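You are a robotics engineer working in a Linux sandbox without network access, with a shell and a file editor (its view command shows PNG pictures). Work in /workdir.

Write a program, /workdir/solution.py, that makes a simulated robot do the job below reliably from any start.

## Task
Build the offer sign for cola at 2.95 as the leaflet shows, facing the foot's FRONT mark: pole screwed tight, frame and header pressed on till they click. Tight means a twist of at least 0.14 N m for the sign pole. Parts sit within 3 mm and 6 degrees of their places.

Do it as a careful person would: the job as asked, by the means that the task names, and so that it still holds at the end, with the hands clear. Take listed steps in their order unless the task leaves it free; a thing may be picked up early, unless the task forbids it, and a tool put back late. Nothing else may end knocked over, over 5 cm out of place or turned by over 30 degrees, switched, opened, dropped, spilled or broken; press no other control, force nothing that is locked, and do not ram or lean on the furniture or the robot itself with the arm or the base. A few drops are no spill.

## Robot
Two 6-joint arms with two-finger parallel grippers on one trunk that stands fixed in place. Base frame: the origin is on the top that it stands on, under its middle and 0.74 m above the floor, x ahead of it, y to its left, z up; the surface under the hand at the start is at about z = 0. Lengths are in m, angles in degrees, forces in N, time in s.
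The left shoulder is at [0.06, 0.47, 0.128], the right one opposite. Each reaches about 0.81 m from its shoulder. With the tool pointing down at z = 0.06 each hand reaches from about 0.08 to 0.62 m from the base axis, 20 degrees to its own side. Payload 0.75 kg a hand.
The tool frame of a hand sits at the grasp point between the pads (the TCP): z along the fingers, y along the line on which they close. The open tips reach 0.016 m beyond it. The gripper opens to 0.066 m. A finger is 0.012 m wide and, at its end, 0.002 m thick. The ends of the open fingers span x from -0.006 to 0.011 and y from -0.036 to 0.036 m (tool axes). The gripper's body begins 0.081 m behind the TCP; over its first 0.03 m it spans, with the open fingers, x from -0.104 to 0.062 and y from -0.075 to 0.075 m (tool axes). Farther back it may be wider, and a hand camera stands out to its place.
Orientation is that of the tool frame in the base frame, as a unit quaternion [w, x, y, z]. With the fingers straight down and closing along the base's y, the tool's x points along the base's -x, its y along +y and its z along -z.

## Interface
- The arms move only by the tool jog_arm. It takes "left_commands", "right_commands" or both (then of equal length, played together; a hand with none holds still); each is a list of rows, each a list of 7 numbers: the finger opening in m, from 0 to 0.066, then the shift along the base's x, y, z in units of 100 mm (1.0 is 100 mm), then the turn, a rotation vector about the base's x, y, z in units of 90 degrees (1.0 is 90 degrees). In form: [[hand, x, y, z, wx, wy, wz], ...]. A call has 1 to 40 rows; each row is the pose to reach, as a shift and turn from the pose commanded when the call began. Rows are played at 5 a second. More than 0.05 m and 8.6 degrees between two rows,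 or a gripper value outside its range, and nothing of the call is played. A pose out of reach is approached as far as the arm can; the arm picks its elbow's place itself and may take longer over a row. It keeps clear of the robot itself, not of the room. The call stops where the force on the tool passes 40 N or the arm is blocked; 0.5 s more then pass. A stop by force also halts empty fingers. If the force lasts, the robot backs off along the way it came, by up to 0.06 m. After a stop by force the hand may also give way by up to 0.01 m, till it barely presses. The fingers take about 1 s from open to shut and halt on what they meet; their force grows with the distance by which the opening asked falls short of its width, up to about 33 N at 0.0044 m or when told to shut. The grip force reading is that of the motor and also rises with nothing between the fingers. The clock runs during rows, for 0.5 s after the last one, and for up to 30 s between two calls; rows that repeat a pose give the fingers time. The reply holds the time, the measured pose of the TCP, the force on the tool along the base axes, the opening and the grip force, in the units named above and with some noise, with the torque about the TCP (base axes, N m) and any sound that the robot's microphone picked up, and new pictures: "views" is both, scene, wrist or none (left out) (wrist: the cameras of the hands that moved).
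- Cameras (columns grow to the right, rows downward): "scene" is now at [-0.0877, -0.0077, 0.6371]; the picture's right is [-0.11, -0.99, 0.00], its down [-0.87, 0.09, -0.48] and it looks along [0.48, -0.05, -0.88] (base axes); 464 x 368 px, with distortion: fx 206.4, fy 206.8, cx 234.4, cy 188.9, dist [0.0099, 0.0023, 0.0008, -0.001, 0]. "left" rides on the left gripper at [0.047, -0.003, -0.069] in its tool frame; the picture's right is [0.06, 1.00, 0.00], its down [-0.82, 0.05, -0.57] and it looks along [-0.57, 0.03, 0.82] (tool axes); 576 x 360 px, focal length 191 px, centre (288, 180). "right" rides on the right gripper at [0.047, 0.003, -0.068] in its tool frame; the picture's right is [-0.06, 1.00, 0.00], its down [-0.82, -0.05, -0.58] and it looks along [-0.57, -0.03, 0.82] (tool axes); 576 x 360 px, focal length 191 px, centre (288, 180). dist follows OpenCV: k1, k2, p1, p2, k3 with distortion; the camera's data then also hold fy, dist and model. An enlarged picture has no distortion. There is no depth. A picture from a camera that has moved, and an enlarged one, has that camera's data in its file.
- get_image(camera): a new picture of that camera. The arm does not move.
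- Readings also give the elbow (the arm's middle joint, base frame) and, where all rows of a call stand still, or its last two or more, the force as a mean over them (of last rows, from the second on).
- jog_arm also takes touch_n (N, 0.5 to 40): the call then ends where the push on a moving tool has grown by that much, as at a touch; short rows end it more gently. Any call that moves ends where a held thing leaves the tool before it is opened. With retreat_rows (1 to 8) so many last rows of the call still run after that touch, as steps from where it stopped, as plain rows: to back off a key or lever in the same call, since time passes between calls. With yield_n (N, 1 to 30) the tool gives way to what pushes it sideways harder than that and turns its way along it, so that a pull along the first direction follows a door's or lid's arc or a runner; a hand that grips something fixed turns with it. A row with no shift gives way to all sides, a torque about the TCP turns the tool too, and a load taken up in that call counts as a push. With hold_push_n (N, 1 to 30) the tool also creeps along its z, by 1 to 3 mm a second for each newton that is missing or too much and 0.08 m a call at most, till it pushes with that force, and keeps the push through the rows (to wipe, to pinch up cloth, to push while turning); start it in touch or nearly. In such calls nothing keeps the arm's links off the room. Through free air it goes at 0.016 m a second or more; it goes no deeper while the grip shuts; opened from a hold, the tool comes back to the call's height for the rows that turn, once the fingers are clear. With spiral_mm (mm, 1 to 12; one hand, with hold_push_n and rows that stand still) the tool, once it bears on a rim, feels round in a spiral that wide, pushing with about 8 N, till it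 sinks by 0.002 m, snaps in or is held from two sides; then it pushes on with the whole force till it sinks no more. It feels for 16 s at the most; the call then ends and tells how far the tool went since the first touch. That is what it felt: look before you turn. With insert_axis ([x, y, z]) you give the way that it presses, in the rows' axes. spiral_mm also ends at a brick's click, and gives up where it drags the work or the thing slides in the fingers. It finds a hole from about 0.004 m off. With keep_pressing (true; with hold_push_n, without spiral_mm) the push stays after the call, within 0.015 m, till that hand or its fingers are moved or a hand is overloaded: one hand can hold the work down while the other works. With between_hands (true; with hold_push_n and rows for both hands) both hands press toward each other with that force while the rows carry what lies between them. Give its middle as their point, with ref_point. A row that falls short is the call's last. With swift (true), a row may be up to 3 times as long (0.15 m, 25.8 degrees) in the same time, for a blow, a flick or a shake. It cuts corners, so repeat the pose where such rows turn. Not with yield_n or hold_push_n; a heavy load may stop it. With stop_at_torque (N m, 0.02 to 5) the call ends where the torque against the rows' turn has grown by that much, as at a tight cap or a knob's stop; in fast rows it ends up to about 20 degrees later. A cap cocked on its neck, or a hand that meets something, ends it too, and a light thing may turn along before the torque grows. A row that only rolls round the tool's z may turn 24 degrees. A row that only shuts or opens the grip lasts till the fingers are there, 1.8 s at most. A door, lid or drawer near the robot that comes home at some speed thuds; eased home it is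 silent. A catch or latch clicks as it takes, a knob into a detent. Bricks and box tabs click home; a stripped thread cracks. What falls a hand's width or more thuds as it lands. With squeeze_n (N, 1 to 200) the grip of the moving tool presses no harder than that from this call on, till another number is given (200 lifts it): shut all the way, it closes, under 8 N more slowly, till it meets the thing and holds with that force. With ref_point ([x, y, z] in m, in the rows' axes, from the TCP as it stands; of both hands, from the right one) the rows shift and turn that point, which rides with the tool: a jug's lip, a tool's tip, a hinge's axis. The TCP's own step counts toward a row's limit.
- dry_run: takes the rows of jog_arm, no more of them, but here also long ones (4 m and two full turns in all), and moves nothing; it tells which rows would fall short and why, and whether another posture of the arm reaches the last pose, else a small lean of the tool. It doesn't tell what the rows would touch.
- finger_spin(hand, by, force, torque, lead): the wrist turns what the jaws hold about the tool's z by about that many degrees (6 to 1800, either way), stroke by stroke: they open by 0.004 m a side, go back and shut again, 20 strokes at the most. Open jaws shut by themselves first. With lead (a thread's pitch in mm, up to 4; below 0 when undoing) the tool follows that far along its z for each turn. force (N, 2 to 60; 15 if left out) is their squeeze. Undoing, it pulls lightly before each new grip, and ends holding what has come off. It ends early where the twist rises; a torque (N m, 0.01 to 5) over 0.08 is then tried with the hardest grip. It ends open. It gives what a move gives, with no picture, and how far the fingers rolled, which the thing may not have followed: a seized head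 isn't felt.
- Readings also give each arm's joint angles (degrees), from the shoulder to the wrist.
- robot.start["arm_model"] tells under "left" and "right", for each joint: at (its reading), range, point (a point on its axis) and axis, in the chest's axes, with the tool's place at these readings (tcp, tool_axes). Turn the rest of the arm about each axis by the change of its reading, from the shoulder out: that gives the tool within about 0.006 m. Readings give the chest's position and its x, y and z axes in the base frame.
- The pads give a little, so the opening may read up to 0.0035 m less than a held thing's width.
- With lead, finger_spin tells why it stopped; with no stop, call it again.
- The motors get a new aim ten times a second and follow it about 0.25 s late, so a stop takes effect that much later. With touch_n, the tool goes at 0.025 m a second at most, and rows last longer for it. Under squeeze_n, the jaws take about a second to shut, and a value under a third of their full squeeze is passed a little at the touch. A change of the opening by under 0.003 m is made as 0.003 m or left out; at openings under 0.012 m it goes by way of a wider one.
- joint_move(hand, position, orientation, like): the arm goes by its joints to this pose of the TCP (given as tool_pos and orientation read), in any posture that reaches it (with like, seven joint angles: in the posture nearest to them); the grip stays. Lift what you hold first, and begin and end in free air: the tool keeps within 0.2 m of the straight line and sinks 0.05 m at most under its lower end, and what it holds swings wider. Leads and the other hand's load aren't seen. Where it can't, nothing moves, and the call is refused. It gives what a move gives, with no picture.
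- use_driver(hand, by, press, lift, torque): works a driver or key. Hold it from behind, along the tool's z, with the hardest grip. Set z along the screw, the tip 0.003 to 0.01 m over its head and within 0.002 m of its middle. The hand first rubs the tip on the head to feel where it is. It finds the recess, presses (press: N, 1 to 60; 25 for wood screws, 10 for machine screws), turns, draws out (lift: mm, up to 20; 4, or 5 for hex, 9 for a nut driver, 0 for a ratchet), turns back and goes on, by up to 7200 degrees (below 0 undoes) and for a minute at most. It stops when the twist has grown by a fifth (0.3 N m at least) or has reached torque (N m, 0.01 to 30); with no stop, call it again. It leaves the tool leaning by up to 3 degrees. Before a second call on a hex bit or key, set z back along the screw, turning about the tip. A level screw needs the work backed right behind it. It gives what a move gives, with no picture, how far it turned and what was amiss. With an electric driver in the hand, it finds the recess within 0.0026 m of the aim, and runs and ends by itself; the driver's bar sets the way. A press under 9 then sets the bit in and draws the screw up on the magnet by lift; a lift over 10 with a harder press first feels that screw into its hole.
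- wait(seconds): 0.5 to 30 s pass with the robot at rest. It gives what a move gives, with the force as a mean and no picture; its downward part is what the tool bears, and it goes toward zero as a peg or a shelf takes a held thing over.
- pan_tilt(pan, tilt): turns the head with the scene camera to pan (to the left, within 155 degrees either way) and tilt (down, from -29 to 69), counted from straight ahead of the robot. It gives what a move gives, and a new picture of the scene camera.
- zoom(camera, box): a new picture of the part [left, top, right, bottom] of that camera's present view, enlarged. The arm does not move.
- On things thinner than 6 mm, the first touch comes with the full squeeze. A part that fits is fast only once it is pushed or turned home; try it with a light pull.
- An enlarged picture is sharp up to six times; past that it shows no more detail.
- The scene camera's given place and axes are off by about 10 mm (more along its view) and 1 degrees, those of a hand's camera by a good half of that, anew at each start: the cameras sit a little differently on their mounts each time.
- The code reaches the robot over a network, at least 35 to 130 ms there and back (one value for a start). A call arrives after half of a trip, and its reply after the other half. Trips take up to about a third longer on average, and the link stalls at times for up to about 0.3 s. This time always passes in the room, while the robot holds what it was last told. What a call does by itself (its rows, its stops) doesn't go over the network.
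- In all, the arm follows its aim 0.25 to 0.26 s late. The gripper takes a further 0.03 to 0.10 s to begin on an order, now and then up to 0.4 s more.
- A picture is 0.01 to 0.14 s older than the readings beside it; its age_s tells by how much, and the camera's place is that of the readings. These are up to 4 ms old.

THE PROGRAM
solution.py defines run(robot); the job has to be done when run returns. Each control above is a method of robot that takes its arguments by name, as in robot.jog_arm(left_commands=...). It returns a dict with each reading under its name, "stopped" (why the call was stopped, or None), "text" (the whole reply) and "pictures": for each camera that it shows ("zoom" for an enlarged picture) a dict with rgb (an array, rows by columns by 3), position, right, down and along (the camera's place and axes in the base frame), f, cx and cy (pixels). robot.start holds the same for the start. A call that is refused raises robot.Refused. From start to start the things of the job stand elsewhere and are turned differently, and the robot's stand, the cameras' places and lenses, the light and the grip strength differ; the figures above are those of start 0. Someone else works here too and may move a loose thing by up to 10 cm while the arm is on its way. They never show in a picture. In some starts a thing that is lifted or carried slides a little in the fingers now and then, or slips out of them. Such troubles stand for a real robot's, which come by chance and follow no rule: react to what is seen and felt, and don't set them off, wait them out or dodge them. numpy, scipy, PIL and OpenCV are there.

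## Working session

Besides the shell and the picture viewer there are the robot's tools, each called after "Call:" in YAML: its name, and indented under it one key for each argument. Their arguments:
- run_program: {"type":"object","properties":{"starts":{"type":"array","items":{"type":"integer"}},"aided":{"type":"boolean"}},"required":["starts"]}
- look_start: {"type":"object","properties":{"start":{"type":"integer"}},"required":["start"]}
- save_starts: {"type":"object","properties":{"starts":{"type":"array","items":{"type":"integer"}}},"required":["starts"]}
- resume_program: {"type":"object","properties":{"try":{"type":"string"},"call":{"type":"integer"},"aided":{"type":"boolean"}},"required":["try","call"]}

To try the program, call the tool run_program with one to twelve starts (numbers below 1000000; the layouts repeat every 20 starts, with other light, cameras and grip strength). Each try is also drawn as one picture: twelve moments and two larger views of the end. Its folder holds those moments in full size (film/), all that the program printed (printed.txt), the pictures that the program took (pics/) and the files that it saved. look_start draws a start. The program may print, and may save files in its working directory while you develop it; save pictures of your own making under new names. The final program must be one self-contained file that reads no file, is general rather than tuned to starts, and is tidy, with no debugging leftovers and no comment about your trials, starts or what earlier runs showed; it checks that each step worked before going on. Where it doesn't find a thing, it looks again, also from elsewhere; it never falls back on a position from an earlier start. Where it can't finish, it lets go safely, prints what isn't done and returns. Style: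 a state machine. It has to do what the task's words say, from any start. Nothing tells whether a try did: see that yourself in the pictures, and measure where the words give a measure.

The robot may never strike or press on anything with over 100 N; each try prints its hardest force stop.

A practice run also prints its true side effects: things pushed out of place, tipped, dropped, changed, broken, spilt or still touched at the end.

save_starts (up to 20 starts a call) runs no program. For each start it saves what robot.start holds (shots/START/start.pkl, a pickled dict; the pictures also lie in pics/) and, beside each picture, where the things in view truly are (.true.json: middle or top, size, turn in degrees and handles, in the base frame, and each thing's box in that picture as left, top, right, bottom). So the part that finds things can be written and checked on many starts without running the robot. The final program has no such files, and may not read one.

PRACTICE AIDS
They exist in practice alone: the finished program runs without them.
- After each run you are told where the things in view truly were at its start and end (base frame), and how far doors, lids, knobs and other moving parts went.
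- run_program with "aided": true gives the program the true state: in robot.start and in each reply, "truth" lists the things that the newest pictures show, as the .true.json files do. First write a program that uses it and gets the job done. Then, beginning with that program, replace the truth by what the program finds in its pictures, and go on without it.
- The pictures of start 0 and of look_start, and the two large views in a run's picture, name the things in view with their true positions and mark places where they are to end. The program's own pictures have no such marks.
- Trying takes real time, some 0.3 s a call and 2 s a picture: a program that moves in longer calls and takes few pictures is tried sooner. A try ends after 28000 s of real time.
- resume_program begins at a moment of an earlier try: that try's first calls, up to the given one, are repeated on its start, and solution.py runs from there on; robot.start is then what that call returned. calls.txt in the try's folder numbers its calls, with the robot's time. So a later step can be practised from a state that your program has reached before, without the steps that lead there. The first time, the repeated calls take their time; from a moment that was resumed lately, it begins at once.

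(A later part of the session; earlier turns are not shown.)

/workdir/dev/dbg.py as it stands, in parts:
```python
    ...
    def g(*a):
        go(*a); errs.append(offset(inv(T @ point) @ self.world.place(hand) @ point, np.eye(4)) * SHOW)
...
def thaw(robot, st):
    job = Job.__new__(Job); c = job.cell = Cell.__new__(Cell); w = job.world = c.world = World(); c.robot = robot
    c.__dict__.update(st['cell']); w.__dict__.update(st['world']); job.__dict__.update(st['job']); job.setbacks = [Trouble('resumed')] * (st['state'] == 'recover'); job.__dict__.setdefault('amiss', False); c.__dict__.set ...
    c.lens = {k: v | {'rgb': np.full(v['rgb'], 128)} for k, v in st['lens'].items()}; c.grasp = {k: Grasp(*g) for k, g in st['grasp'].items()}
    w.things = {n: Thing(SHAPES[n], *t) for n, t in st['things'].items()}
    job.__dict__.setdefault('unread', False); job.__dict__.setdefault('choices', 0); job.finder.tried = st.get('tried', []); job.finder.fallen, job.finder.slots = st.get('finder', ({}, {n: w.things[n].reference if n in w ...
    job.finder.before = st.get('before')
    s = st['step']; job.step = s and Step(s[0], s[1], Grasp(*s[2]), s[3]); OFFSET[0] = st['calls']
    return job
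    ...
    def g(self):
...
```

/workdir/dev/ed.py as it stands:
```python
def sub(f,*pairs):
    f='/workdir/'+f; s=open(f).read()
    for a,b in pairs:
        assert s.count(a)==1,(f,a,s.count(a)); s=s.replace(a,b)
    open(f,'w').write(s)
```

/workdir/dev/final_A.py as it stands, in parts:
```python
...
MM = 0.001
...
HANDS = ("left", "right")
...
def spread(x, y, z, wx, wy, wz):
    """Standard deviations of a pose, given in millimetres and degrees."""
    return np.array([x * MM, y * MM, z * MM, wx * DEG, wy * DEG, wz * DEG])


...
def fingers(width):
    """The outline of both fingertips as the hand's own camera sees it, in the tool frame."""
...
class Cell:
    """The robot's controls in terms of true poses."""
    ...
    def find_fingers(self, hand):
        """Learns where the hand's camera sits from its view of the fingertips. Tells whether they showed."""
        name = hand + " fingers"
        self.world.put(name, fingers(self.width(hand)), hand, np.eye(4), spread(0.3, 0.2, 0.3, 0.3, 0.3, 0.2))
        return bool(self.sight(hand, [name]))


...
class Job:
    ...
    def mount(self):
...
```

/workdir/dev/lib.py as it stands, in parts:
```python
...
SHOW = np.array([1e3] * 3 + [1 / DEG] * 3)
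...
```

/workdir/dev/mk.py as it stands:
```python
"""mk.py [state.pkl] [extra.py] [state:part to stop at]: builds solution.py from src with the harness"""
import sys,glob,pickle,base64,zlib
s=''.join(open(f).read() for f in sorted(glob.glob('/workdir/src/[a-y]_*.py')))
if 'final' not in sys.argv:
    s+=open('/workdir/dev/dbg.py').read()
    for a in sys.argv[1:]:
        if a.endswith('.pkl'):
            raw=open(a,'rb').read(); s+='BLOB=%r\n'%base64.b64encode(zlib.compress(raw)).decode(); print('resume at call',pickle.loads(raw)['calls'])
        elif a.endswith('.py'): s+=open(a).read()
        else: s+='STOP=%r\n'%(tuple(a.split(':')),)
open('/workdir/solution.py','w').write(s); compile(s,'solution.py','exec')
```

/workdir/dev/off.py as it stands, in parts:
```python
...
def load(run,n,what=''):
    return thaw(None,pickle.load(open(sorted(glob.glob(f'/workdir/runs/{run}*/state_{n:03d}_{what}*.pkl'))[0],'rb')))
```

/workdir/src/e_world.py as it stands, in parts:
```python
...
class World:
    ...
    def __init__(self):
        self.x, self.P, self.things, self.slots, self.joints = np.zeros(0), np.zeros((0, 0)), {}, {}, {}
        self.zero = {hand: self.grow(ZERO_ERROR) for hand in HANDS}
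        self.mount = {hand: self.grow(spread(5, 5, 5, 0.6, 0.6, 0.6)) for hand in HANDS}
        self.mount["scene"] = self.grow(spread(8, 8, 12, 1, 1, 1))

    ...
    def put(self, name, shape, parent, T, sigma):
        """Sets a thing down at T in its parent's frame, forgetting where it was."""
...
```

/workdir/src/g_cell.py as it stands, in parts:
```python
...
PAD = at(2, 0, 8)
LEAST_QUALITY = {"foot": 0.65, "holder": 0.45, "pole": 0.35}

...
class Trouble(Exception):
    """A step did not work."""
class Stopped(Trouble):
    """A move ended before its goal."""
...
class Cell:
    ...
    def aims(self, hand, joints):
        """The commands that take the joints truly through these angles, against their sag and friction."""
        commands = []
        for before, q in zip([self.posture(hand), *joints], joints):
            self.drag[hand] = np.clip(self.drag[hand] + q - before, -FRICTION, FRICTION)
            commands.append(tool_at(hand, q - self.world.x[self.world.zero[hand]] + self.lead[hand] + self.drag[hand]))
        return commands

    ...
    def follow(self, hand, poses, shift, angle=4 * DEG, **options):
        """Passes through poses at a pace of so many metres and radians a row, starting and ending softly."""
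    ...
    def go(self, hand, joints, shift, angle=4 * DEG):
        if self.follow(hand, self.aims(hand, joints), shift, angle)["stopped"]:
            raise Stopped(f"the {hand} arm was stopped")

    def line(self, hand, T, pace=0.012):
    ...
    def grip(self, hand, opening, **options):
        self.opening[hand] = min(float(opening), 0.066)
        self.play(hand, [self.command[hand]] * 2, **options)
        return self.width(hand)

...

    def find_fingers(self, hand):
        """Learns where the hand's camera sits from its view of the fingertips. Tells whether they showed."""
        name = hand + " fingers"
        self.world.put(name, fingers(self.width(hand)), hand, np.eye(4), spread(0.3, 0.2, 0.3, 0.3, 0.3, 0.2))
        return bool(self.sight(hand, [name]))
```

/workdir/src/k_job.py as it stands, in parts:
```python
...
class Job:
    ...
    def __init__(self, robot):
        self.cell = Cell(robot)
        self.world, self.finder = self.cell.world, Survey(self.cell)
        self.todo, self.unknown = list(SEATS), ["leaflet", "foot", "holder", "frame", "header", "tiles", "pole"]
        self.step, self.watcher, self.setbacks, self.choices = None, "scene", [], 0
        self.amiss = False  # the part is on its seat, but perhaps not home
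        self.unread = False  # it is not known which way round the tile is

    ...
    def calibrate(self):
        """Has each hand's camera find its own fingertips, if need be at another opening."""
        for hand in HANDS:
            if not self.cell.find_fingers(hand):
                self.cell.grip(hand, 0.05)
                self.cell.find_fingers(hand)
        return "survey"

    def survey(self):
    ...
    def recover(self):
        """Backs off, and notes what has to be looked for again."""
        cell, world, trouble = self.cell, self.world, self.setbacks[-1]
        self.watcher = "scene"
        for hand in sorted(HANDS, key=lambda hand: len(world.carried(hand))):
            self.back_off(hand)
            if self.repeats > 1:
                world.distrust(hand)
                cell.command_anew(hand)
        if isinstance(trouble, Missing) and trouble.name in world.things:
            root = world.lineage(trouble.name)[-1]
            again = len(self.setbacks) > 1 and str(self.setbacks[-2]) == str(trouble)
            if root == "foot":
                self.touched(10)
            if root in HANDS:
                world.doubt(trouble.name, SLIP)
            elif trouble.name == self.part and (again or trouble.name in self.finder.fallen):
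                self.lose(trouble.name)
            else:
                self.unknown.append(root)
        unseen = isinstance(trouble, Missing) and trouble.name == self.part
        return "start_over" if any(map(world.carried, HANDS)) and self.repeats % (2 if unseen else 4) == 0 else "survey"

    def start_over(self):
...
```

Call:
save_starts:
  starts: [320,321,322,323,324,325,326,327,328,329,330,331,332,333,334,335,336,337,338,339]

```text
shots/320: start.pkl, pics/000_scene.true.json, pics/000_right.true.json, pics/000_left.true.json
shots/321: start.pkl, pics/000_scene.true.json, pics/000_right.true.json, pics/000_left.true.json
shots/322: start.pkl, pics/000_scene.true.json, pics/000_right.true.json, pics/000_left.true.json
shots/323: start.pkl, pics/000_scene.true.json, pics/000_right.true.json, pics/000_left.true.json
shots/324: start.pkl, pics/000_scene.true.json, pics/000_right.true.json, pics/000_left.true.json
shots/325: start.pkl, pics/000_scene.true.json, pics/000_right.true.json, pics/000_left.true.json
shots/326: start.pkl, pics/000_scene.true.json, pics/000_right.true.json, pics/000_left.true.json
shots/327: start.pkl, pics/000_scene.true.json, pics/000_right.true.json, pics/000_left.true.json
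shots/328: start.pkl, pics/000_scene.true.json, pics/000_right.true.json, pics/000_left.true.json
shots/329: start.pkl, pics/000_scene.true.json, pics/000_right.true.json, pics/000_left.true.json
shots/330: start.pkl, pics/000_scene.true.json, pics/000_right.true.json, pics/000_left.true.json
shots/331: start.pkl, pics/000_scene.true.json, pics/000_right.true.json, pics/000_left.true.json
shots/332: start.pkl, pics/000_scene.true.json, pics/000_right.true.json, pics/000_left.true.json
shots/333: start.pkl, pics/000_scene.true.json, pics/000_right.true.json, pics/000_left.true.json
shots/334: start.pkl, pics/000_scene.true.json, pics/000_right.true.json, pics/000_left.true.json
shots/335: start.pkl, pics/000_scene.true.json, pics/000_right.true.json, pics/000_left.true.json
shots/336: start.pkl, pics/000_scene.true.json, pics/000_right.true.json, pics/000_left.true.json
shots/337: start.pkl, pics/000_scene.true.json, pics/000_right.true.json, pics/000_left.true.json
shots/338: start.pkl, pics/000_scene.true.json, pics/000_right.true.json, pics/000_left.true.json
shots/339: start.pkl, pics/000_scene.true.json, pics/000_right.true.json, pics/000_left.true.json
```

```bash
cd /workdir && export OMP_NUM_THREADS=1 OPENBLAS_NUM_THREADS=1 && cat > dev/t_fing.py <<'E'
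exec(open('/workdir/dev/lib.py').read())
import json,os
class Fake:
    def __init__(s,start): s.start=start
    def wait(s,seconds): return dict(text='',stopped=None)
    def zoom(s,camera,box):
        p=dict(s.start['pictures'][camera]); h,w=p['rgb'].shape[:2]; k=w/(box[2]-box[0])
        p['rgb']=np.array(Image.fromarray(p['rgb']).resize((w,h),Image.BICUBIC,box=box)); p['f']*=k; p['cx']=(p['cx']-box[0])*k; p['cy']=(p['cy']-box[1])*k
        return dict(text='',stopped=None,pictures=dict(zoom=p))
Q=[]
_l=locate
def locate(*a):
    f=_l(*a); Q.append(f.quality); return f
if __name__=='__main__':
  sig=[float(a) for a in sys.argv[1:4]]
  rows=[]
  for f in sorted(glob.glob('/workdir/shots/*/start.pkl')):
    st=pickle.load(open(f,'rb')); c=Cell(Fake(st))
    for hand in HANDS:
        i=c.world.mount[hand][:3]
        if sig: c.world.P[i,i]=(np.array(sig)*MM)**2
        Q.clear(); ok=c.find_fingers(hand); x=c.world.x[c.world.mount[hand]]*SHOW
        rows.append([max(Q),*x])
        if max(Q)<.82 or abs(x[2])>17: print(f.split('/')[-2],hand,ok,np.array(Q),x)
  rows=np.array(rows); g=rows[:,0]>.7
  print(len(rows),g.sum(),'mean',rows[g].mean(0),'std',rows[g].std(0),'max',np.abs(rows[g]).max(0))
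E
(python3 dev/t_fing.py > /tmp/f1.txt &  python3 dev/t_fing.py 4.5 4.5 11 > /tmp/f2.txt; wait); cat /tmp/f1.txt; echo; cat /tmp/f2.txt
```

```text
103 left True [0.81] [ 1.     0.366 -4.069  0.02   0.124  0.048]
103 right False [0.493] [0. 0. 0. 0. 0. 0.]
214 left True [0.921] [-4.843 -0.176 24.271  0.219 -0.017 -0.096]
306 left True [0.758] [-1.31  -0.432  1.917 -0.188  0.327  0.618]
316 right True [0.959] [-1.959  2.711 18.938 -0.065 -0.211  0.143]
326 left True [0.775] [ 0.462 -4.313 -0.875  0.172 -0.003 -0.113]
329 right True [0.95] [ -2.359   0.642 -18.468   0.065  -0.426   0.191]
65 right True [0.813] [ 6.688  2.407  2.728  0.059  0.009 -0.129]
66 left True [0.752] [ 0.685  3.357  0.892  0.016 -0.04  -0.018]
72 right True [0.88] [-2.267  3.891 17.254  0.099 -0.248  0.099]
160 159 mean [ 0.942  0.413  0.491  0.126 -0.009 -0.008  0.002] std [0.045 3.412 3.12  6.738 0.155 0.212 0.241] max [ 0.994 10.186  9.641 24.271  0.437  0.556  0.763]

103 left True [0.815] [ 1.005  0.373 -4.11   0.028  0.123  0.048]
214 left True [0.924] [-4.746 -0.15  24.449  0.236 -0.061 -0.074]
306 left True [0.76] [-1.281 -0.461  2.014 -0.168  0.301  0.575]
316 right True [0.958] [-1.959  2.687 19.105 -0.064 -0.209  0.143]
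326 left True [0.777] [ 0.481 -4.283 -0.888  0.179 -0.009 -0.089]
329 right True [0.957] [ -2.442   0.655 -18.719   0.057  -0.38    0.182]
65 right True [0.815] [ 6.604  2.36   2.769  0.038  0.053 -0.137]
66 left True [0.77] [ 0.686  3.358  0.868  0.005 -0.037 -0.003]
72 right True [0.891] [-2.246  3.818 17.414  0.065 -0.257  0.098]
160 160 mean [ 0.951  0.399  0.505  0.228 -0.009 -0.009  0.002] std [0.043 3.378 3.096 6.914 0.146 0.205 0.237] max [ 0.995 10.119  9.566 24.449  0.403  0.574  0.759]
```

```bash
cd /workdir && cp -r src dev/src_v12 && python3 - <<'E'
exec(open('dev/ed.py').read())
sub('src/e_world.py',('spread(5, 5, 5, 0.6, 0.6, 0.6)','spread(4.5, 4.5, 10, 0.6, 0.6, 0.6)'),('spread(8, 8, 12, 1, 1, 1)','spread(8, 8, 15, 1, 1, 1)'))
sub('src/g_cell.py',('LEAST_QUALITY = {"foot": 0.65, "holder": 0.45, "pole": 0.35}','LEAST_QUALITY = {"foot": 0.65, "holder": 0.45, "pole": 0.35, "left fingers": 0.68, "right fingers": 0.68}'),
('''    def find_fingers(self, hand):
        """Learns where the hand's camera sits from its view of the fingertips. Tells whether they showed."""
        name = hand + " fingers"
        self.world.put(name, fingers(self.width(hand)), hand, np.eye(4), spread(0.3, 0.2, 0.3, 0.3, 0.3, 0.2))
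''','''    def find_fingers(self, hand, opening):
        """Learns where the hand's camera sits from its view of both fingertips. Tells whether they showed."""
        name, width = hand + " fingers", self.grip(hand, opening)
        self.world.put(name, fingers(width), hand, np.eye(4), spread(0.3, 0.2, 0.3, 0.3, 0.3, 0.2))
'''),
('''        if self.follow(hand, self.aims(hand, joints), shift, angle)["stopped"]:
            raise Stopped(f"the {hand} arm was stopped")
''','''        reason = self.follow(hand, self.aims(hand, joints), shift, angle)["stopped"]
        if reason:
            raise Stopped(f"the {hand} arm " + ("has lost its load" if "left the tool" in reason else "was stopped"))
'''))
sub('src/k_job.py',('''        """Has each hand's camera find its own fingertips, if need be at another opening."""
        for hand in HANDS:
            if not self.cell.find_fingers(hand):
                self.cell.grip(hand, 0.05)
                self.cell.find_fingers(hand)
        return "survey"
''','''        """Has each hand's camera find its own fingertips, if need be at other openings."""
        for hand in list(self.uncalibrated):
            if not any(self.cell.find_fingers(hand, opening) for opening in (0.066, 0.05, 0.035)):
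                raise Trouble(f"the {hand} camera does not show its fingers")
            self.uncalibrated.remove(hand)
        return "survey"
'''),
('''        self.amiss = False  # the part''','''        self.uncalibrated = list(HANDS)
        self.amiss = False  # the part'''),
('''        return "start_over" if any(map(world.carried, HANDS)) and self.repeats % (2 if unseen else 4) == 0 else "survey"
''','''        if any(map(world.carried, HANDS)) and self.repeats % (2 if unseen else 4) == 0:
            return "start_over"
        return "calibrate" if self.uncalibrated else "survey"
'''))
E
sed -i "s/job.__dict__.setdefault('unread', False);/job.__dict__.setdefault('unread', False); job.__dict__.setdefault('uncalibrated', []);/" dev/dbg.py
python3 - <<'E'
import json,glob,numpy as np
for r in ('053_start215','053_start218'):
    calls=[l.split() for l in open(f'/workdir/runs/{r}/calls.txt')]
    s=''
    for c in calls:
        n=int(c[0]); k=c[-1][0]
        if k=='z':
            try:
                p=json.load(open(f'/workdir/runs/{r}/pics/{n:03d}_zoom.json'))['position']; k='S' if p[2]>.55 else 'z'
            except Exception as e: k='?'
        if c[-1]=='joint_move': k='M'
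        s+=k
    print(r)
    for i in range(0,len(s),100): print(i+1,s[i:i+100])
E
```

```text
053_start215
1 wzwzjj?SSSS?SSSS?SSS?SSjj?jw?jwzjjjw?jjjj????z??jj?jwSjjjwSjjjwzjw?jjw?jwzjjjw?jjjjw?jjjjw?zw??jjjjj
101 jjjjjjjw??w?zjjjjjjjjw??w??jjjjjjjjw?jw?jjjjjjjjjwzjjjjjjjw?jjjjjjjw?jjjjjjjw?jjjjjjjjw??w?zjj?jj?jw
201 ?jjw?jjjw?jjjw??w??jjjjw?zw??jjjjjjjjjw??w??jjzjjw?jwzjjw?jjjwzjjjw??w??jjjjjjjjjwz?w?Sjjwz?wz?jjjjj
301 w??w??jjzjjwzjw?jjjw?jjjwzjjjw??wz?jjjjjjjjjjjjjjw?Sw??jw??w??jjjjw??w??jjjjjwzzw??jj?jjw?jw?jw?jjjw
401 zjjjw?zw??jjjjjjjjjjjjjjwzzwzzjjjjjjjjwz?wz?jjjjjw??wzzjjzjjw?jw?jjw?jjjw?jjjwz?w??jjjjjjjjjjw??w??j
501 jjjjw??w??jjjjjw??wz?jj?jj?jwzjjwzjjjjjj??????jj?jw?jjw?jjjwzjw?jjw?jw?jjjw?jjjjw?jjjjw??w??jjjjjjjj
601 jjjw?zw??jjjjjjw?zw??jjjjjjw?zw??jj
053_start218
1 wzwzjj?SSSSSS?SSSS?SSSjjSjw?jjw?jjjw?jjjw??w?zjjjjjjjw?zw??jjjjjjjjw?zw?zjjjjjjjjjw?jwzjjjjjjjjw?jjj
101 jjjjjjwzjjjjjjjw?jjjjjjjw?jjjjjjjjjw??w??jjzjj?jw?jjjw?jjjjjj????zzjjzjw?jjwzjjjw?jjjw??w??jjjjjwSSw
201 ??jjw?zw??jjjjjw??w??jj?jjw?jw?jjwzjjjw?jjjwzzw??jjjjjjjjjjwS?w??jjjw??wz?jjjjjw??wzzjjzjjw?jw?jjjw?
301 jjjwzjjjwzzwzzjjjjjjjjjjwz?wS?jjw??wz?jjjjjw??w??jj?jjwzjw?jjjjw?jjjwzjjjw??wzzjjjjjjjjjjjjwz?w?Sjw?
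401 zw?zjjjjwz?w??jjjjjwzzwzzjj?jjw?jw?jjjjwzjjjw?jjjwz?w??jjjjjjw??w??jjjwzzw?Sjjjjjw?zw??jjzjj?jw?jw?j
501 w?jjjw?jjjw?zw?zjjjw?zw?zjjjw??wzzjjjjjwS?wz?jj
```

```bash
cd /workdir && python3 dev/mk.py && cat dev/sum.py && cat dev/x_drop.py
```

```text
"""sum.py RUNPATTERN...: the notable events of runs"""
import re,sys,glob
for pat in sys.argv[1:]:
  for f in sorted(glob.glob(f'/workdir/runs/{pat}*/printed.txt')):
    out=[];arr=[];L=open(f).read().split('\n')
    for l in L:
        l=re.sub(r'\s+',' ',l).replace('. ',' ').replace('.]',']').replace('[ ','[').replace('-0 ','0 ').strip()
        m=re.match(r'== (\w+) (\w*) ?#(\d+) t=(\S+) cpu=\d+ ?(\w*)',l)
        if m:
            if m[1]=='pick' : out.append(f'\n {m[2]}#{m[3]}{m[5][0]}')
            elif m[1]=='drag': out.append('DRAG')
            elif m[1]=='hand_over': out.append('HO')
            elif m[1] in('recover','give_up'): out.append(m[1].upper()+'#'+m[3])
            elif m[1]=='finish': out.append('t='+m[4])
            continue
        m=re.match(r'#(\d+) (\w+) sees (\w+): q (\S+) off (\[.*?\]) chi (\d+) ?(.*)',l)
        if m and ('SLID' in m[7] or (int(m[6])>20 and 'REJ' not in m[7])): out.append(f'<#{m[1]} {m[2][0]}:{m[3]} q{m[4]} {m[5]} {m[7]}>')
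        m=re.match(r'#(\d+) push (-?\d+): off \[(\S+) (\S+) (\S+) .*F \[(.*)\]',l)
        if m: out.append(f'p{m[2]}:z{m[5]}/{float(m[6].split(",")[2]):.0f}N')
        m=re.match(r'#(\d+) arrive',l)
        if m: arr.append(l.count('['))
        if 'Setback' in l or 'Not done' in l or 'built' in l or 'Error' in l: out.append('{'+l+'}')
        if 'heard' in l: out.append(l.split('heard: ')[1])
        if 'stopped=stopped' in l and 'torque' not in l: out.append('{'+l[:110]+'}')
    print('=====',f.split('/')[-2],'arrivals',len(arr),'tries',sum(arr),'of 7:',arr.count(7),' '.join(out))
# drops parts on purpose
import zlib as _z
PLAN = dict(pole=2, frame=1, cola=1, two=1, nine=1, five=1, header=1)
D = dict(rng=None, left=None, done={}, busy=False)
_job_init = Job.take_hold
def take_hold(self, hand, grasp):
    _job_init(self, hand, grasp)
    if D['rng'] is None: D['rng'] = np.random.default_rng(_z.crc32(np.round(self.world.place('foot'), 4).tobytes()))
    n = self.part
    if D['left'] is None and D['done'].get(n, 0) < PLAN.get(n, 0):
        r = D['rng']; D['left'] = int([r.integers(3, 7), r.integers(8, 50), r.integers(50, 120)][r.integers(3)]); print('    ARMED', n, D['left'])
Job.take_hold = take_hold
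_press = Job.press
def press(self):
    D['left'] = None; return _press(self)
Job.press = press
_play = Cell.play
def play(self, hand, poses, **k):
    load = self.world.carried(hand)
    if D['left'] is None or D['busy'] or not load or self.opening[hand] != 0: return _play(self, hand, poses, **k)
    if len(poses) < D['left']:
        D['left'] -= len(poses); return _play(self, hand, poses, **k)
    n, D['left'], D['busy'] = D['left'], None, True
    try:
        r = _play(self, hand, poses[:n], **k)
        if r['stopped']: return r
        D['done'][load[0]] = D['done'].get(load[0], 0) + 1
        print(f'    #{N()} DROP {load[0]} from', apply(self.world.place(load[0]), SHAPES[load[0]].corners.mean(0)) * 1e3)
        self.opening[hand] = min(self.grasp[hand].width + 0.012, 0.066); _play(self, hand, [self.command[hand]] * 4)
        self.opening[hand] = 0; r = _play(self, hand, [self.command[hand]] * 3)
    finally: D['busy'] = False
    return r | dict(stopped='dropped')
Cell.play = play
NAMES = dict(pole='sign pole', frame='price frame', header='sign header', cola='cola tile', two='number two tile', nine='number nine tile', five='number five tile')
_find = Survey.find
def find(self, name):
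    r = _find(self, name); t = TRUTH.get(NAMES.get(name))
    if t and name in self.fallen: print(f'    #{N()} TRUTH {name}', np.array(t['centre']) * 1e3, 'yaw', t['yaw'], 'tilt', t['tilt'], 'found' if r else 'NOT FOUND')
    return r
Survey.find = find
_give_up = Job.give_up
def give_up(self):
    r = _give_up(self)
    if self.part in TILES:
        print('SKIPPED', self.part); n = self.todo.pop(0); self.choices = 0; self.setbacks, self.unknown, self.unread, self.watcher, D['left'] = [], [], False, 'scene', None
        return 'choose'
    return r
Job.give_up = give_up
_straddle = Job.straddle
def straddle(self, hand, T):
    line = self.cell.line
    def l(h, U, pace):
        line(h, U, pace); print(f'    #{N()} straddle off', offset(inv(U) @ self.world.place(h), np.eye(4)) * SHOW, 'F', self.cell.readings[h + '_force'])
        p = self.cell.call('get_image', camera=h)['pictures'][h]['rgb']; Image.fromarray(p).save(f'str_{N():03d}.jpg')
    self.cell.line = l
    try: _straddle(self, hand, T)
    finally: del self.cell.line
Job.straddle = straddle
```

Call:
run_program:
  starts: [214,215,210,216]
  aided: false

```text
start 214: the program ran to its end; ended at 1278 s after 658 calls; force stops 0; side effects: none; picture: runs/057_start214/film.png
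truly, at the start (base frame, m): sign foot middle [0.215, 0.029, 0.016], turned -169.0 degrees; cola tile middle [0.282, -0.186, 0.043], turned -102.0 degrees; number two tile middle [0.209, -0.265, 0.043], turned -102.0 degrees; number nine tile middle [0.16, -0.231, 0.043], turned -102.0 degrees; number five tile middle [0.231, -0.163, 0.043], turned -102.0 degrees; sign pole middle [0.239, 0.198, 0.013], turned -96.0 degrees; price frame middle [0.241, 0.368, 0.008], turned -113.0 degrees; sign header middle [0.358, 0.271, 0.019], turned -84.0 degrees; tea tile middle [0.265, -0.264, 0.043], turned -102.0 degrees; number seven tile middle [0.22, -0.214, 0.043], turned -102.0 degrees; tile holder middle [0.22, -0.214, 0.011], turned -102.0 degrees; number three tile middle [0.173, -0.173, 0.043], turned -102.0 degrees; leaflet middle [0.498, 0.02, 0.133], turned -89.0 degrees
truly, at the end (base frame, m): sign foot middle [0.211, 0.037, 0.016], turned -174.0 degrees; cola tile middle [0.27, 0.045, 0.131], turned -173.0 degrees; number two tile middle [0.216, 0.038, 0.131], turned -173.0 degrees; number nine tile middle [0.172, 0.032, 0.131], turned -173.0 degrees; number five tile middle [0.134, 0.028, 0.131], turned -173.0 degrees; sign pole middle [0.211, 0.037, 0.055], turned 60.0 degrees; price frame middle [0.211, 0.037, 0.123], turned -173.0 degrees; sign header middle [0.211, 0.037, 0.176], turned -173.0 degrees; tea tile middle [0.26, -0.27, 0.043], turned -102.0 degrees; number seven tile middle [0.215, -0.219, 0.043], turned -102.0 degrees; tile holder middle [0.215, -0.219, 0.011], turned -102.0 degrees; number three tile middle [0.168, -0.178, 0.043], turned -102.0 degrees
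-0.9  0.1 -1.7] [-0.8  1.5 -3.6] [0.4 0.8 1.3] [-0.4 -1.4 -0.6 -0.1 -0.1 -0. ]
    #629 arrive left: [ 1.2 -0.4 -0.1] [-1.2  0.3  1.9] [-0.2 -0.2 -1.2 -0.3 -0.3  0.2]
    #632 left sees foot: q 0.99 off [-0.1 -0.2  0.1 -0.   0.   0. ] chi 0 
    #632 left sees frame: q 0.95 off [ 0.2 -0.6 -0.8  0.2  0.  -0. ] chi 1 
    #632 left sees header: q 0.94 off [-0.5 -0.3 -6.  -0.  -0.3 -0.2] chi 2 SLID1 from q 0.67
    #635 right sees foot: q 0.00 off [0. 0. 0. 0. 0. 0.] chi 0 REJECTED
    #635 right sees frame: q 0.88 off [-0.2 -0.   0.   0.2  0.  -0.1] chi 1 
    #635 right sees header: q 1.12 off [ 0.1  0.4 -1.9  0.1 -0.3  0. ] chi 1 
      frame on foot [ 0.1 -0.1  0.9 -0.1  0.   0.5]
    #635 MISPLACED [ 0.  -1.2  6.3 -0.   0.4  0.2] in hand [ 2.7 -0.3  5.8  0.  -0.6 -0.3]
      there? True [ 0.  -1.2 -8.7 -0.   0.4  0.2]
    #637 arrive left: [-0.4 -0.3 -4.8] [ 0.3  0.3 -0.  -0.1  0.1 -0. ]
    #638 push -6: off [-0.6  1.3  1.2 -0.4 -0.1  0.3] F [2.8, -6.2, 12.3]
    #641 left sees foot: q 0.99 off [-0.1  0.5 -0.1  0.1  0.   0.1] chi 0 
    #641 left sees frame: q 0.92 off [ 0.3 -0.3 -0.2  0.1 -0.  -0.1] chi 0 
    #641 left sees header: q 0.92 off [-0.3 -0.1  0.9 -0.1  0.3 -0. ] chi 1 
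    #644 right sees foot: q 0.00 off [0. 0. 0. 0. 0. 0.] chi 0 REJECTED
    #644 right sees frame: q 0.89 off [-0.2  0.3  0.1  0.1 -0.   0. ] chi 1 
    #644 right sees header: q 1.13 off [-0.   0.2 -0.2  0.1 -0.2 -0. ] chi 0 
      frame on foot [ 0.1 -0.1  0.9 -0.1  0.   0.5]
    #644 MISPLACED [ 0.2 -1.   1.3  0.5  0.   0.3] in hand [ 2.8 -0.3  5.6  0.1 -0.6 -0.2]
== press header #644 t=1254.4 cpu=175 
    #646 push -12: off [ 0.   1.4  1.2 -0.4 -0.1  0.2] F [1.8, -3.5, 17.8]
    #647 jog_arm t=1260.3 stopped=None | heard: snap
    #647 push -17: off [ 0.3  1.1  0.3 -0.4 -0.3  0.2] F [2.9, -5.5, 19.9]
== check header #650 t=1265.6 cpu=175 
    #653 left sees foot: q 0.88 off [ 1.  -0.5 -0.1 -0.1 -0.2  0. ] chi 0 
    #653 left sees frame: q 0.92 off [ 0.  -0.1 -0.   0.   0.   0.1] chi 0 
    #653 left sees header: q 0.94 off [-0.4  0.   1.5 -0.6  0.4  0. ] chi 3 
    #656 right sees foot: q 0.00 off [0. 0. 0. 0. 0. 0.] chi 0 REJECTED
    #656 right sees frame: q 0.86 off [-0.  -0.1  0.   0.1  0.  -0.1] chi 1 
    #656 right sees header: q 1.15 off [ 0.1  0.6 -0.6 -0.  -0.1  0.1] chi 1 
      frame on foot [ 0.1 -0.   0.9 -0.1  0.   0.5]
    #656 MISPLACED [-0.1 -0.1  0.3  0.3 -0.   0.1]  [-0.1 -0.1  0.3  0.3 -0.   0.1]
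== finish  #656 t=1268.7 cpu=176 
The sign is built.

start 215: the program ran to its end; ended at 1126 s after 621 calls; force stops 0; side effects: none; picture: runs/057_start215/film.png
truly, at the start (base frame, m): sign foot middle [0.213, 0.03, 0.016], turned 69.0 degrees; cola tile middle [0.308, -0.133, 0.043], turned -59.0 degrees; number two tile middle [0.307, -0.24, 0.043], turned -59.0 degrees; number nine tile middle [0.249, -0.249, 0.043], turned -59.0 degrees; number five tile middle [0.254, -0.15, 0.043], turned -59.0 degrees; sign pole middle [0.152, 0.188, 0.013], turned 1.0 degrees; price frame middle [0.253, 0.337, 0.042], turned -102.0 degrees; sign header middle [0.363, 0.298, 0.008], turned 70.0 degrees; tea tile middle [0.349, -0.201, 0.043], turned -59.0 degrees; number seven tile middle [0.281, -0.195, 0.043], turned -59.0 degrees; number three tile middle [0.218, -0.197, 0.043], turned -59.0 degrees; tile holder middle [0.281, -0.195, 0.011], turned -59.0 degrees; leaflet middle [0.55, -0.048, 0.133], turned -81.0 degrees
truly, at the end (base frame, m): sign foot middle [0.208, 0.039, 0.016], turned 67.0 degrees; cola tile middle [0.185, -0.016, 0.131], turned 67.0 degrees; number two tile middle [0.205, 0.034, 0.131], turned 67.0 degrees; number nine tile middle [0.222, 0.075, 0.131], turned 67.0 degrees; number five tile middle [0.238, 0.11, 0.131], turned 67.0 degrees; sign pole middle [0.208, 0.039, 0.055], turned 118.0 degrees; price frame middle [0.208, 0.039, 0.123], turned 67.0 degrees; sign header middle [0.208, 0.039, 0.176], turned 67.0 degrees; tea tile middle [0.344, -0.21, 0.043], turned -59.0 degrees; number seven tile middle [0.277, -0.204, 0.043], turned -59.0 degrees; number three tile middle [0.214, -0.206,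 0.043], turned -59.0 degrees; tile holder middle [0.277, -0.204, 0.011], turned -59.0 degrees
0.3 -0.5  0.8] [-0.4  1.5 -0.9] [ 0.4 -1.8 -0.4 -0.1 -0.3 -0.1]
    #592 arrive right: [1.2 0.  0.5] [-1.6  0.8 -0.5] [ 0.8 -0.2 -0.1] [ 1.7  0.3 -1.8] [ 0.   0.   0.7  0.  -0.  -0. ]
    #595 right sees foot: q 1.00 off [-0.3 -0.4 -0.2 -0.   0.1 -0.1] chi 0 
    #595 right sees frame: q 0.89 off [-0.3  0.3 -0.2 -0.  -0.2  0. ] chi 0 
    #595 right sees header: q 0.75 off [-0.3  0.6 -0.5  0.2  0.4 -0.3] chi 4 
    #598 left sees foot: q 0.00 off [0. 0. 0. 0. 0. 0.] chi 0 REJECTED
    #598 left sees frame: q 0.83 off [-0.3  0.3 -0.1 -0.1 -0.1  0. ] chi 2 
    #598 left sees header: q 0.94 off [ 0.4  0.9 -3.2  0.5 -0.1  0.1] chi 5 
      frame on foot [ 0.2 -0.   0.9  0.   0.1  0.2]
    #598 MISPLACED [ 0.8 -0.6 11.5  0.6 -0.4 -0.2] in hand [ 2.5  0.7 -0.1 -0.2 -0.4  0.5]
      there? True [ 0.8 -0.6 -3.5  0.6 -0.4 -0.2]
    #600 arrive right: [-0.1  0.6 -0. ] [-0.5  0.5  0.5 -0.2 -0.1  0.2]
    #601 push -6: off [ 0.8 -0.7  3.4  0.5  0.1 -0.4] F [0.8, 2.2, 14.1]
    #604 right sees foot: q 0.99 off [ 0.6 -0.3 -0.1 -0.  -0.1 -0. ] chi 0 
    #604 right sees frame: q 0.95 off [ 0.3 -0.2 -0.   0.   0.1 -0.1] chi 0 
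    #604 right sees header: q 0.71 off [ 0.1  0.3 -1.4 -0.4  0.2  0. ] chi 1 
    #607 left sees foot: q 0.00 off [0. 0. 0. 0. 0. 0.] chi 0 REJECTED
    #607 left sees frame: q 0.84 off [-0.5  0.3 -0.   0.  -0.1  0. ] chi 1 
    #607 left sees header: q 1.11 off [-0.2 -0.3 -1.9 -0.1  0.   0. ] chi 3 
      frame on foot [ 0.2  0.   0.9 -0.   0.1 -0. ]
    #607 MISPLACED [-0.6 -0.   1.4  0.4 -0.  -0.4] in hand [ 3.8  0.7  1.  -0.3 -0.1  0.4]
== press header #607 t=1102.2 cpu=142 
    #609 push -12: off [ 0.  -1.   1.2  0.1  0.1 -0.2] F [3.4, 12.3, 17.6]
    #610 jog_arm t=1108.7 stopped=None | heard: snap
    #610 push -17: off [-0.  -0.5  0.2  0.1  0.1 -0.1] F [5.2, 18.0, 23.9]
== check header #613 t=1114.2 cpu=142 
    #616 right sees foot: q 0.99 off [-0.6  1.1 -1.   0.1  0.2 -0.2] chi 1 
    #616 right sees frame: q 0.96 off [ 0.4  0.  -0.4  0.   0.2  0.2] chi 1 
    #616 right sees header: q 0.98 off [ 0.2 -0.   0.1 -0.3 -0.1 -0.1] chi 0 
    #619 left sees foot: q 0.00 off [0. 0. 0. 0. 0. 0.] chi 0 REJECTED
    #619 left sees frame: q 0.86 off [-0.7  0.2  0.  -0.  -0.1 -0.1] chi 1 
    #619 left sees header: q 1.05 off [-0.1 -0.   0.3 -0.  -0.  -0. ] chi 0 
      frame on foot [ 0.2 -0.   0.9 -0.   0.1  0.1]
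    #619 MISPLACED [-0.  -0.2  0.5 -0.3  0.  -0.1]  [-0.  -0.2  0.5 -0.3  0.  -0.1]
== finish  #619 t=1117.0 cpu=143 
The sign is built.

start 210: the program ran to its end; ended at 1094 s after 611 calls; force stops 0; side effects: none; picture: runs/057_start210/film.png
truly, at the start (base frame, m): sign foot middle [0.17, -0.027, 0.016], turned 57.0 degrees; cola tile middle [0.158, -0.244, 0.043], turned -99.0 degrees; number two tile middle [0.089, -0.326, 0.043], turned -99.0 degrees; number nine tile middle [0.038, -0.295, 0.043], turned -99.0 degrees; number five tile middle [0.106, -0.223, 0.043], turned -99.0 degrees; sign pole middle [-0.017, 0.156, 0.013], turned -170.0 degrees; price frame middle [0.032, 0.2, 0.008], turned -104.0 degrees; sign header middle [0.21, 0.282, 0.019], turned -85.0 degrees; tea tile middle [0.145, -0.323, 0.043], turned -99.0 degrees; number seven tile middle [0.097, -0.274, 0.043], turned -99.0 degrees; tile holder middle [0.097, -0.274, 0.011], turned -99.0 degrees
truly, at the end (base frame, m): sign foot middle [0.169, -0.031, 0.016], turned 57.0 degrees; cola tile middle [0.136, -0.081, 0.131], turned 57.0 degrees; number two tile middle [0.166, -0.036, 0.131], turned 57.0 degrees; number nine tile middle [0.19, 0.001, 0.131], turned 57.0 degrees; number five tile middle [0.211, 0.033, 0.131], turned 57.0 degrees; sign pole middle [0.169, -0.031, 0.055], turned 103.0 degrees; price frame middle [0.169, -0.031, 0.123], turned 57.0 degrees; sign header middle [0.169, -0.031, 0.176], turned 57.0 degrees; tea tile middle [0.143, -0.329, 0.043], turned -100.0 degrees; number seven tile middle [0.096, -0.281, 0.043], turned -100.0 degrees; tile holder middle [0.096, -0.281, 0.011], turned -100.0 degrees; number three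 tile middle [0.047, -0.242, 0.043], turned -100.0 degrees
574 arrive left: [ 0.3  0.8 -3.6] [-0.1 -0.3  0.3  0.   0.1  0.2]
    #581 arrive left: [-0.7  2.2 -0.5] [ 0.3 -2.6  0.1] [-0.7 -0.5 -1.1] [ 1.  -0.   0.5] [0.8 0.6 0. ] [-0.3  0.5 -0.4] [-1.1  1.4 -1.6 -0.   0.  -0.3]
    #584 left sees foot: q 0.99 off [ 0.1 -0.2  0.1 -0.   0.   0.1] chi 0 
    #584 left sees frame: q 0.00 off [0. 0. 0. 0. 0. 0.] chi 0 REJECTED
    #584 left sees header: q 0.78 off [ 0.4  0.1  0.3 -0.4  0.3  0.2] chi 2 
    #587 right sees foot: q 0.00 off [0. 0. 0. 0. 0. 0.] chi 0 REJECTED
    #587 right sees frame: q 0.99 off [ 0.3  0.   0.1  0.1  0.1 -0.1] chi 2 
    #587 right sees header: q 0.95 off [ 0.1  0.  -0.1 -0.   0.  -0.2] chi 0 
      frame on foot [-0.  -0.3  1.1 -0.  -0.1  0. ]
    #587 MISPLACED [-0.8  1.3 12.4 -0.1  0.1 -0.2] in hand [ 4.  -0.1 -4.3  0.1 -0.4 -0. ]
      there? True [-0.8  1.3 -2.6 -0.1  0.1 -0.2]
    #591 arrive left: [ 1.4 -0.1 -1. ] [-1.2 -0.1  2.3] [ 1.1  0.5 -1.9] [ 0.3 -0.   1.3 -0.  -0.   0.3]
    #592 push -6: off [-0.1 -0.4  0.8 -0.1  0.2 -0.2] F [1.6, -2.7, 14.4]
    #595 left sees foot: q 0.99 off [ 0.5 -0.4  0.1 -0.  -0.1  0. ] chi 0 
    #595 left sees frame: q 0.01 off [ 0. -0.  0.  0.  0. -0.] chi 0 REJECTED
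    #595 left sees header: q 0.79 off [ 0.4  0.3  0.2 -0.1  0.1  0.1] chi 1 
    #598 right sees foot: q 0.00 off [0. 0. 0. 0. 0. 0.] chi 0 REJECTED
    #598 right sees frame: q 1.00 off [ 0.2  0.4  0.2  0.1  0.  -0. ] chi 1 
    #598 right sees header: q 1.01 off [ 0.2 -0.   0.8  0.3 -0.  -0.1] chi 1 
      frame on foot [-0.  -0.3  1.  -0.  -0.1  0. ]
    #598 MISPLACED [-0.4  0.4  1.2  0.1 -0.1 -0.4] in hand [ 4.2 -0.1 -4.9  0.2 -0.2 -0.2]
== press header #598 t=1069.8 cpu=135 
    #600 jog_arm t=1075.0 stopped=None | heard: snap
    #600 push -12: off [-0.7  0.9  0.4  0.1 -0.  -0.2] F [0.9, -6.8, 17.3]
== check header #603 t=1080.5 cpu=135 
    #606 left sees foot: q 0.99 off [-0.5  0.2  0.2  0.   0.1 -0. ] chi 0 
    #606 left sees frame: q 0.11 off [-0.2  0.3  0.3 -0.1 -0.1 -0.9] chi 2 REJECTED
    #606 left sees header: q 0.94 off [-0.2  0.1 -0.2 -0.4  0.1 -0.1] chi 1 
    #609 right sees foot: q 0.00 off [0. 0. 0. 0. 0. 0.] chi 0 REJECTED
    #609 right sees frame: q 1.01 off [ 0.3 -0.6  0.   0.   0.1 -0.1] chi 1 
    #609 right sees header: q 1.01 off [ 0.1  0.2  0.3  0.1  0.1 -0.1] chi 1 
      frame on foot [-0.  -0.3  1.  -0.  -0.1 -0. ]
    #609 MISPLACED [ 0.1  0.2  0.2  0.   0.  -0. ]  [ 0.1  0.2  0.2  0.   0.  -0. ]
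== finish  #609 t=1083.4 cpu=137 
The sign is built.

start 216: the program ran to its end; ended at 1123 s after 639 calls; force stops 0; side effects: none; picture: runs/057_start216/film.png
truly, at the start (base frame, m): sign foot middle [0.192, 0.052, 0.016], turned 172.0 degrees; cola tile middle [0.253, -0.165, 0.043], turned -105.0 degrees; number two tile middle [0.176, -0.239, 0.043], turned -105.0 degrees; number nine tile middle [0.129, -0.203, 0.043], turned -105.0 degrees; number five tile middle [0.203, -0.138, 0.043], turned -105.0 degrees; sign pole middle [0.146, 0.218, 0.037], turned -110.0 degrees; price frame middle [0.281, 0.244, 0.008], turned -103.0 degrees; sign header middle [0.399, 0.277, 0.008], turned 82.0 degrees; tea tile middle [0.232, -0.242, 0.043], turned -105.0 degrees; number seven tile middle [0.19, -0.189, 0.043], turned -105.0 degrees; tile holder middle [0.19, -0.189, 0.011], turned -105.0 degrees; leaflet middle [0.582, 0.145, 0.133], turned -93.0 degrees; number three tile middle [0.145, -0.145, 0.043], turned -105.0 degrees
truly, at the end (base frame, m): sign foot middle [0.176, -0.008, 0.016], turned 171.0 degrees; cola tile middle [0.236, -0.017, 0.131], turned 172.0 degrees; number two tile middle [0.181, -0.009, 0.131], turned 172.0 degrees; number nine tile middle [0.137, -0.003, 0.131], turned 172.0 degrees; number five tile middle [0.1, 0.003, 0.131], turned 172.0 degrees; price frame middle [0.176, -0.008, 0.123], turned 172.0 degrees; sign header middle [0.176, -0.008, 0.176], turned 172.0 degrees; tea tile middle [0.229, -0.25, 0.043], turned -105.0 degrees; number seven tile middle [0.186, -0.197, 0.043], turned -105.0 degrees; tile holder middle [0.186, -0.197, 0.011], turned -105.0 degrees; leaflet middle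 [0.582, 0.145, 0.133], turned -93.0 degrees; number three tile middle [0.141, -0.154, 0.043], turned -105.0 degrees
  -2.8] in hand [ 2.2  0.3 -1.8 -0.1 -0.5 -0.3]
    #606 arrive right: [-2.4  1.8 -3.5] [-1.5  0.7 -1.5] [-0.4  0.3  0.4 -0.   0.3  0.1]
    #608 arrive right: [-0.6  0.9 -0.9] [-0.1  0.3 -0.2  0.1  0.1 -0.2]
    #611 right sees foot: q 0.97 off [-1.  -0.2  1.8  0.1  0.1  0.1] chi 1 
    #611 right sees frame: q 0.94 off [ 0.1 -0.6  0.2  0.3  0.   0.1] chi 2 
    #611 right sees header: q 0.82 off [-0.5  0.2 -1.6 -0.2 -0.2 -0.1] chi 2 
    #614 left sees foot: q 0.00 off [0. 0. 0. 0. 0. 0.] chi 0 REJECTED
    #614 left sees frame: q 0.93 off [ 0.4  0.9  0.2 -0.1 -0.   0. ] chi 3 
    #614 left sees header: q 0.75 off [-0.  -0.4  0.8  0.1 -0.1 -0. ] chi 1 
      frame on foot [ 0.1 -0.2  0.9  0.1 -0.   0.8]
    #614 MISPLACED [-0.6 -1.5 13.9  0.1  0.3 -0.5] in hand [ 2.   0.3 -2.6 -0.2 -0.3 -0.2]
      there? True [-0.6 -1.5 -1.1  0.1  0.3 -0.5]
    #619 arrive right: [-0.9  1.1 -0.6] [-0.5  1.1  0.6] [ 1.3  1.3 -0.9] [ 0.  -0.3 -3. ] [-0.4 -0.3 -0.2  0.2  0.3 -0.1]
    #620 push -6: off [-0.3 -0.6  0.8  0.1 -0.1 -0.1] F [0.2, 4.6, 12.4]
    #623 right sees foot: q 0.98 off [ 0.1 -0.1 -0.4 -0.   0.  -0.2] chi 0 
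    #623 right sees frame: q 0.94 off [ 0.  -0.5  0.2  0.2  0.   0.2] chi 1 
    #623 right sees header: q 0.80 off [ 0.6 -0.5  0.5 -0.3 -0.8 -0.2] chi 5 
    #626 left sees foot: q 0.00 off [0. 0. 0. 0. 0. 0.] chi 0 REJECTED
    #626 left sees frame: q 0.97 off [ 0.   1.   0.1 -0.   0.   0. ] chi 1 
    #626 left sees header: q 1.09 off [-0.4 -0.5  0.   0.1  0.7  0. ] chi 1 
      frame on foot [ 0.1 -0.2  0.9  0.1 -0.   0.9]
    #626 MISPLACED [ 0.3  0.3  0.7  0.1 -0.1 -0.1] in hand [ 2.3  0.6 -2.6 -0.5 -0.5 -0.1]
== press header #626 t=1100.2 cpu=141 
    #628 jog_arm t=1104.5 stopped=None | heard: snap
    #628 push -12: off [-0.4  0.2 -0.1  0.2 -0.2  0.1] F [0.6, 3.2, 15.1]
== check header #631 t=1109.2 cpu=141 
    #634 right sees foot: q 0.88 off [ 0.2 -0.1 -1.  -0.1  0.   0. ] chi 1 
    #634 right sees frame: q 0.95 off [ 0.1  0.3 -0.5 -0.1  0.  -0. ] chi 1 
    #634 right sees header: q 0.90 off [-0.1  0.8 -0.8  0.8  0.1 -0. ] chi 5 
    #637 left sees foot: q 0.00 off [0. 0. 0. 0. 0. 0.] chi 0 REJECTED
    #637 left sees frame: q 0.97 off [-0.1  0.1  0.2 -0.1  0.   0. ] chi 1 
    #637 left sees header: q 1.12 off [-0.3 -0.5  0.7  0.  -0.1 -0. ] chi 1 
      frame on foot [ 0.1 -0.2  0.9  0.1 -0.   0.9]
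    #637 MISPLACED [ 0.2 -0.6  0.2 -0.6  0.  -0. ]  [ 0.2 -0.6  0.2 -0.6  0.  -0. ]
== finish  #637 t=1112.1 cpu=142 
The sign is built.
```

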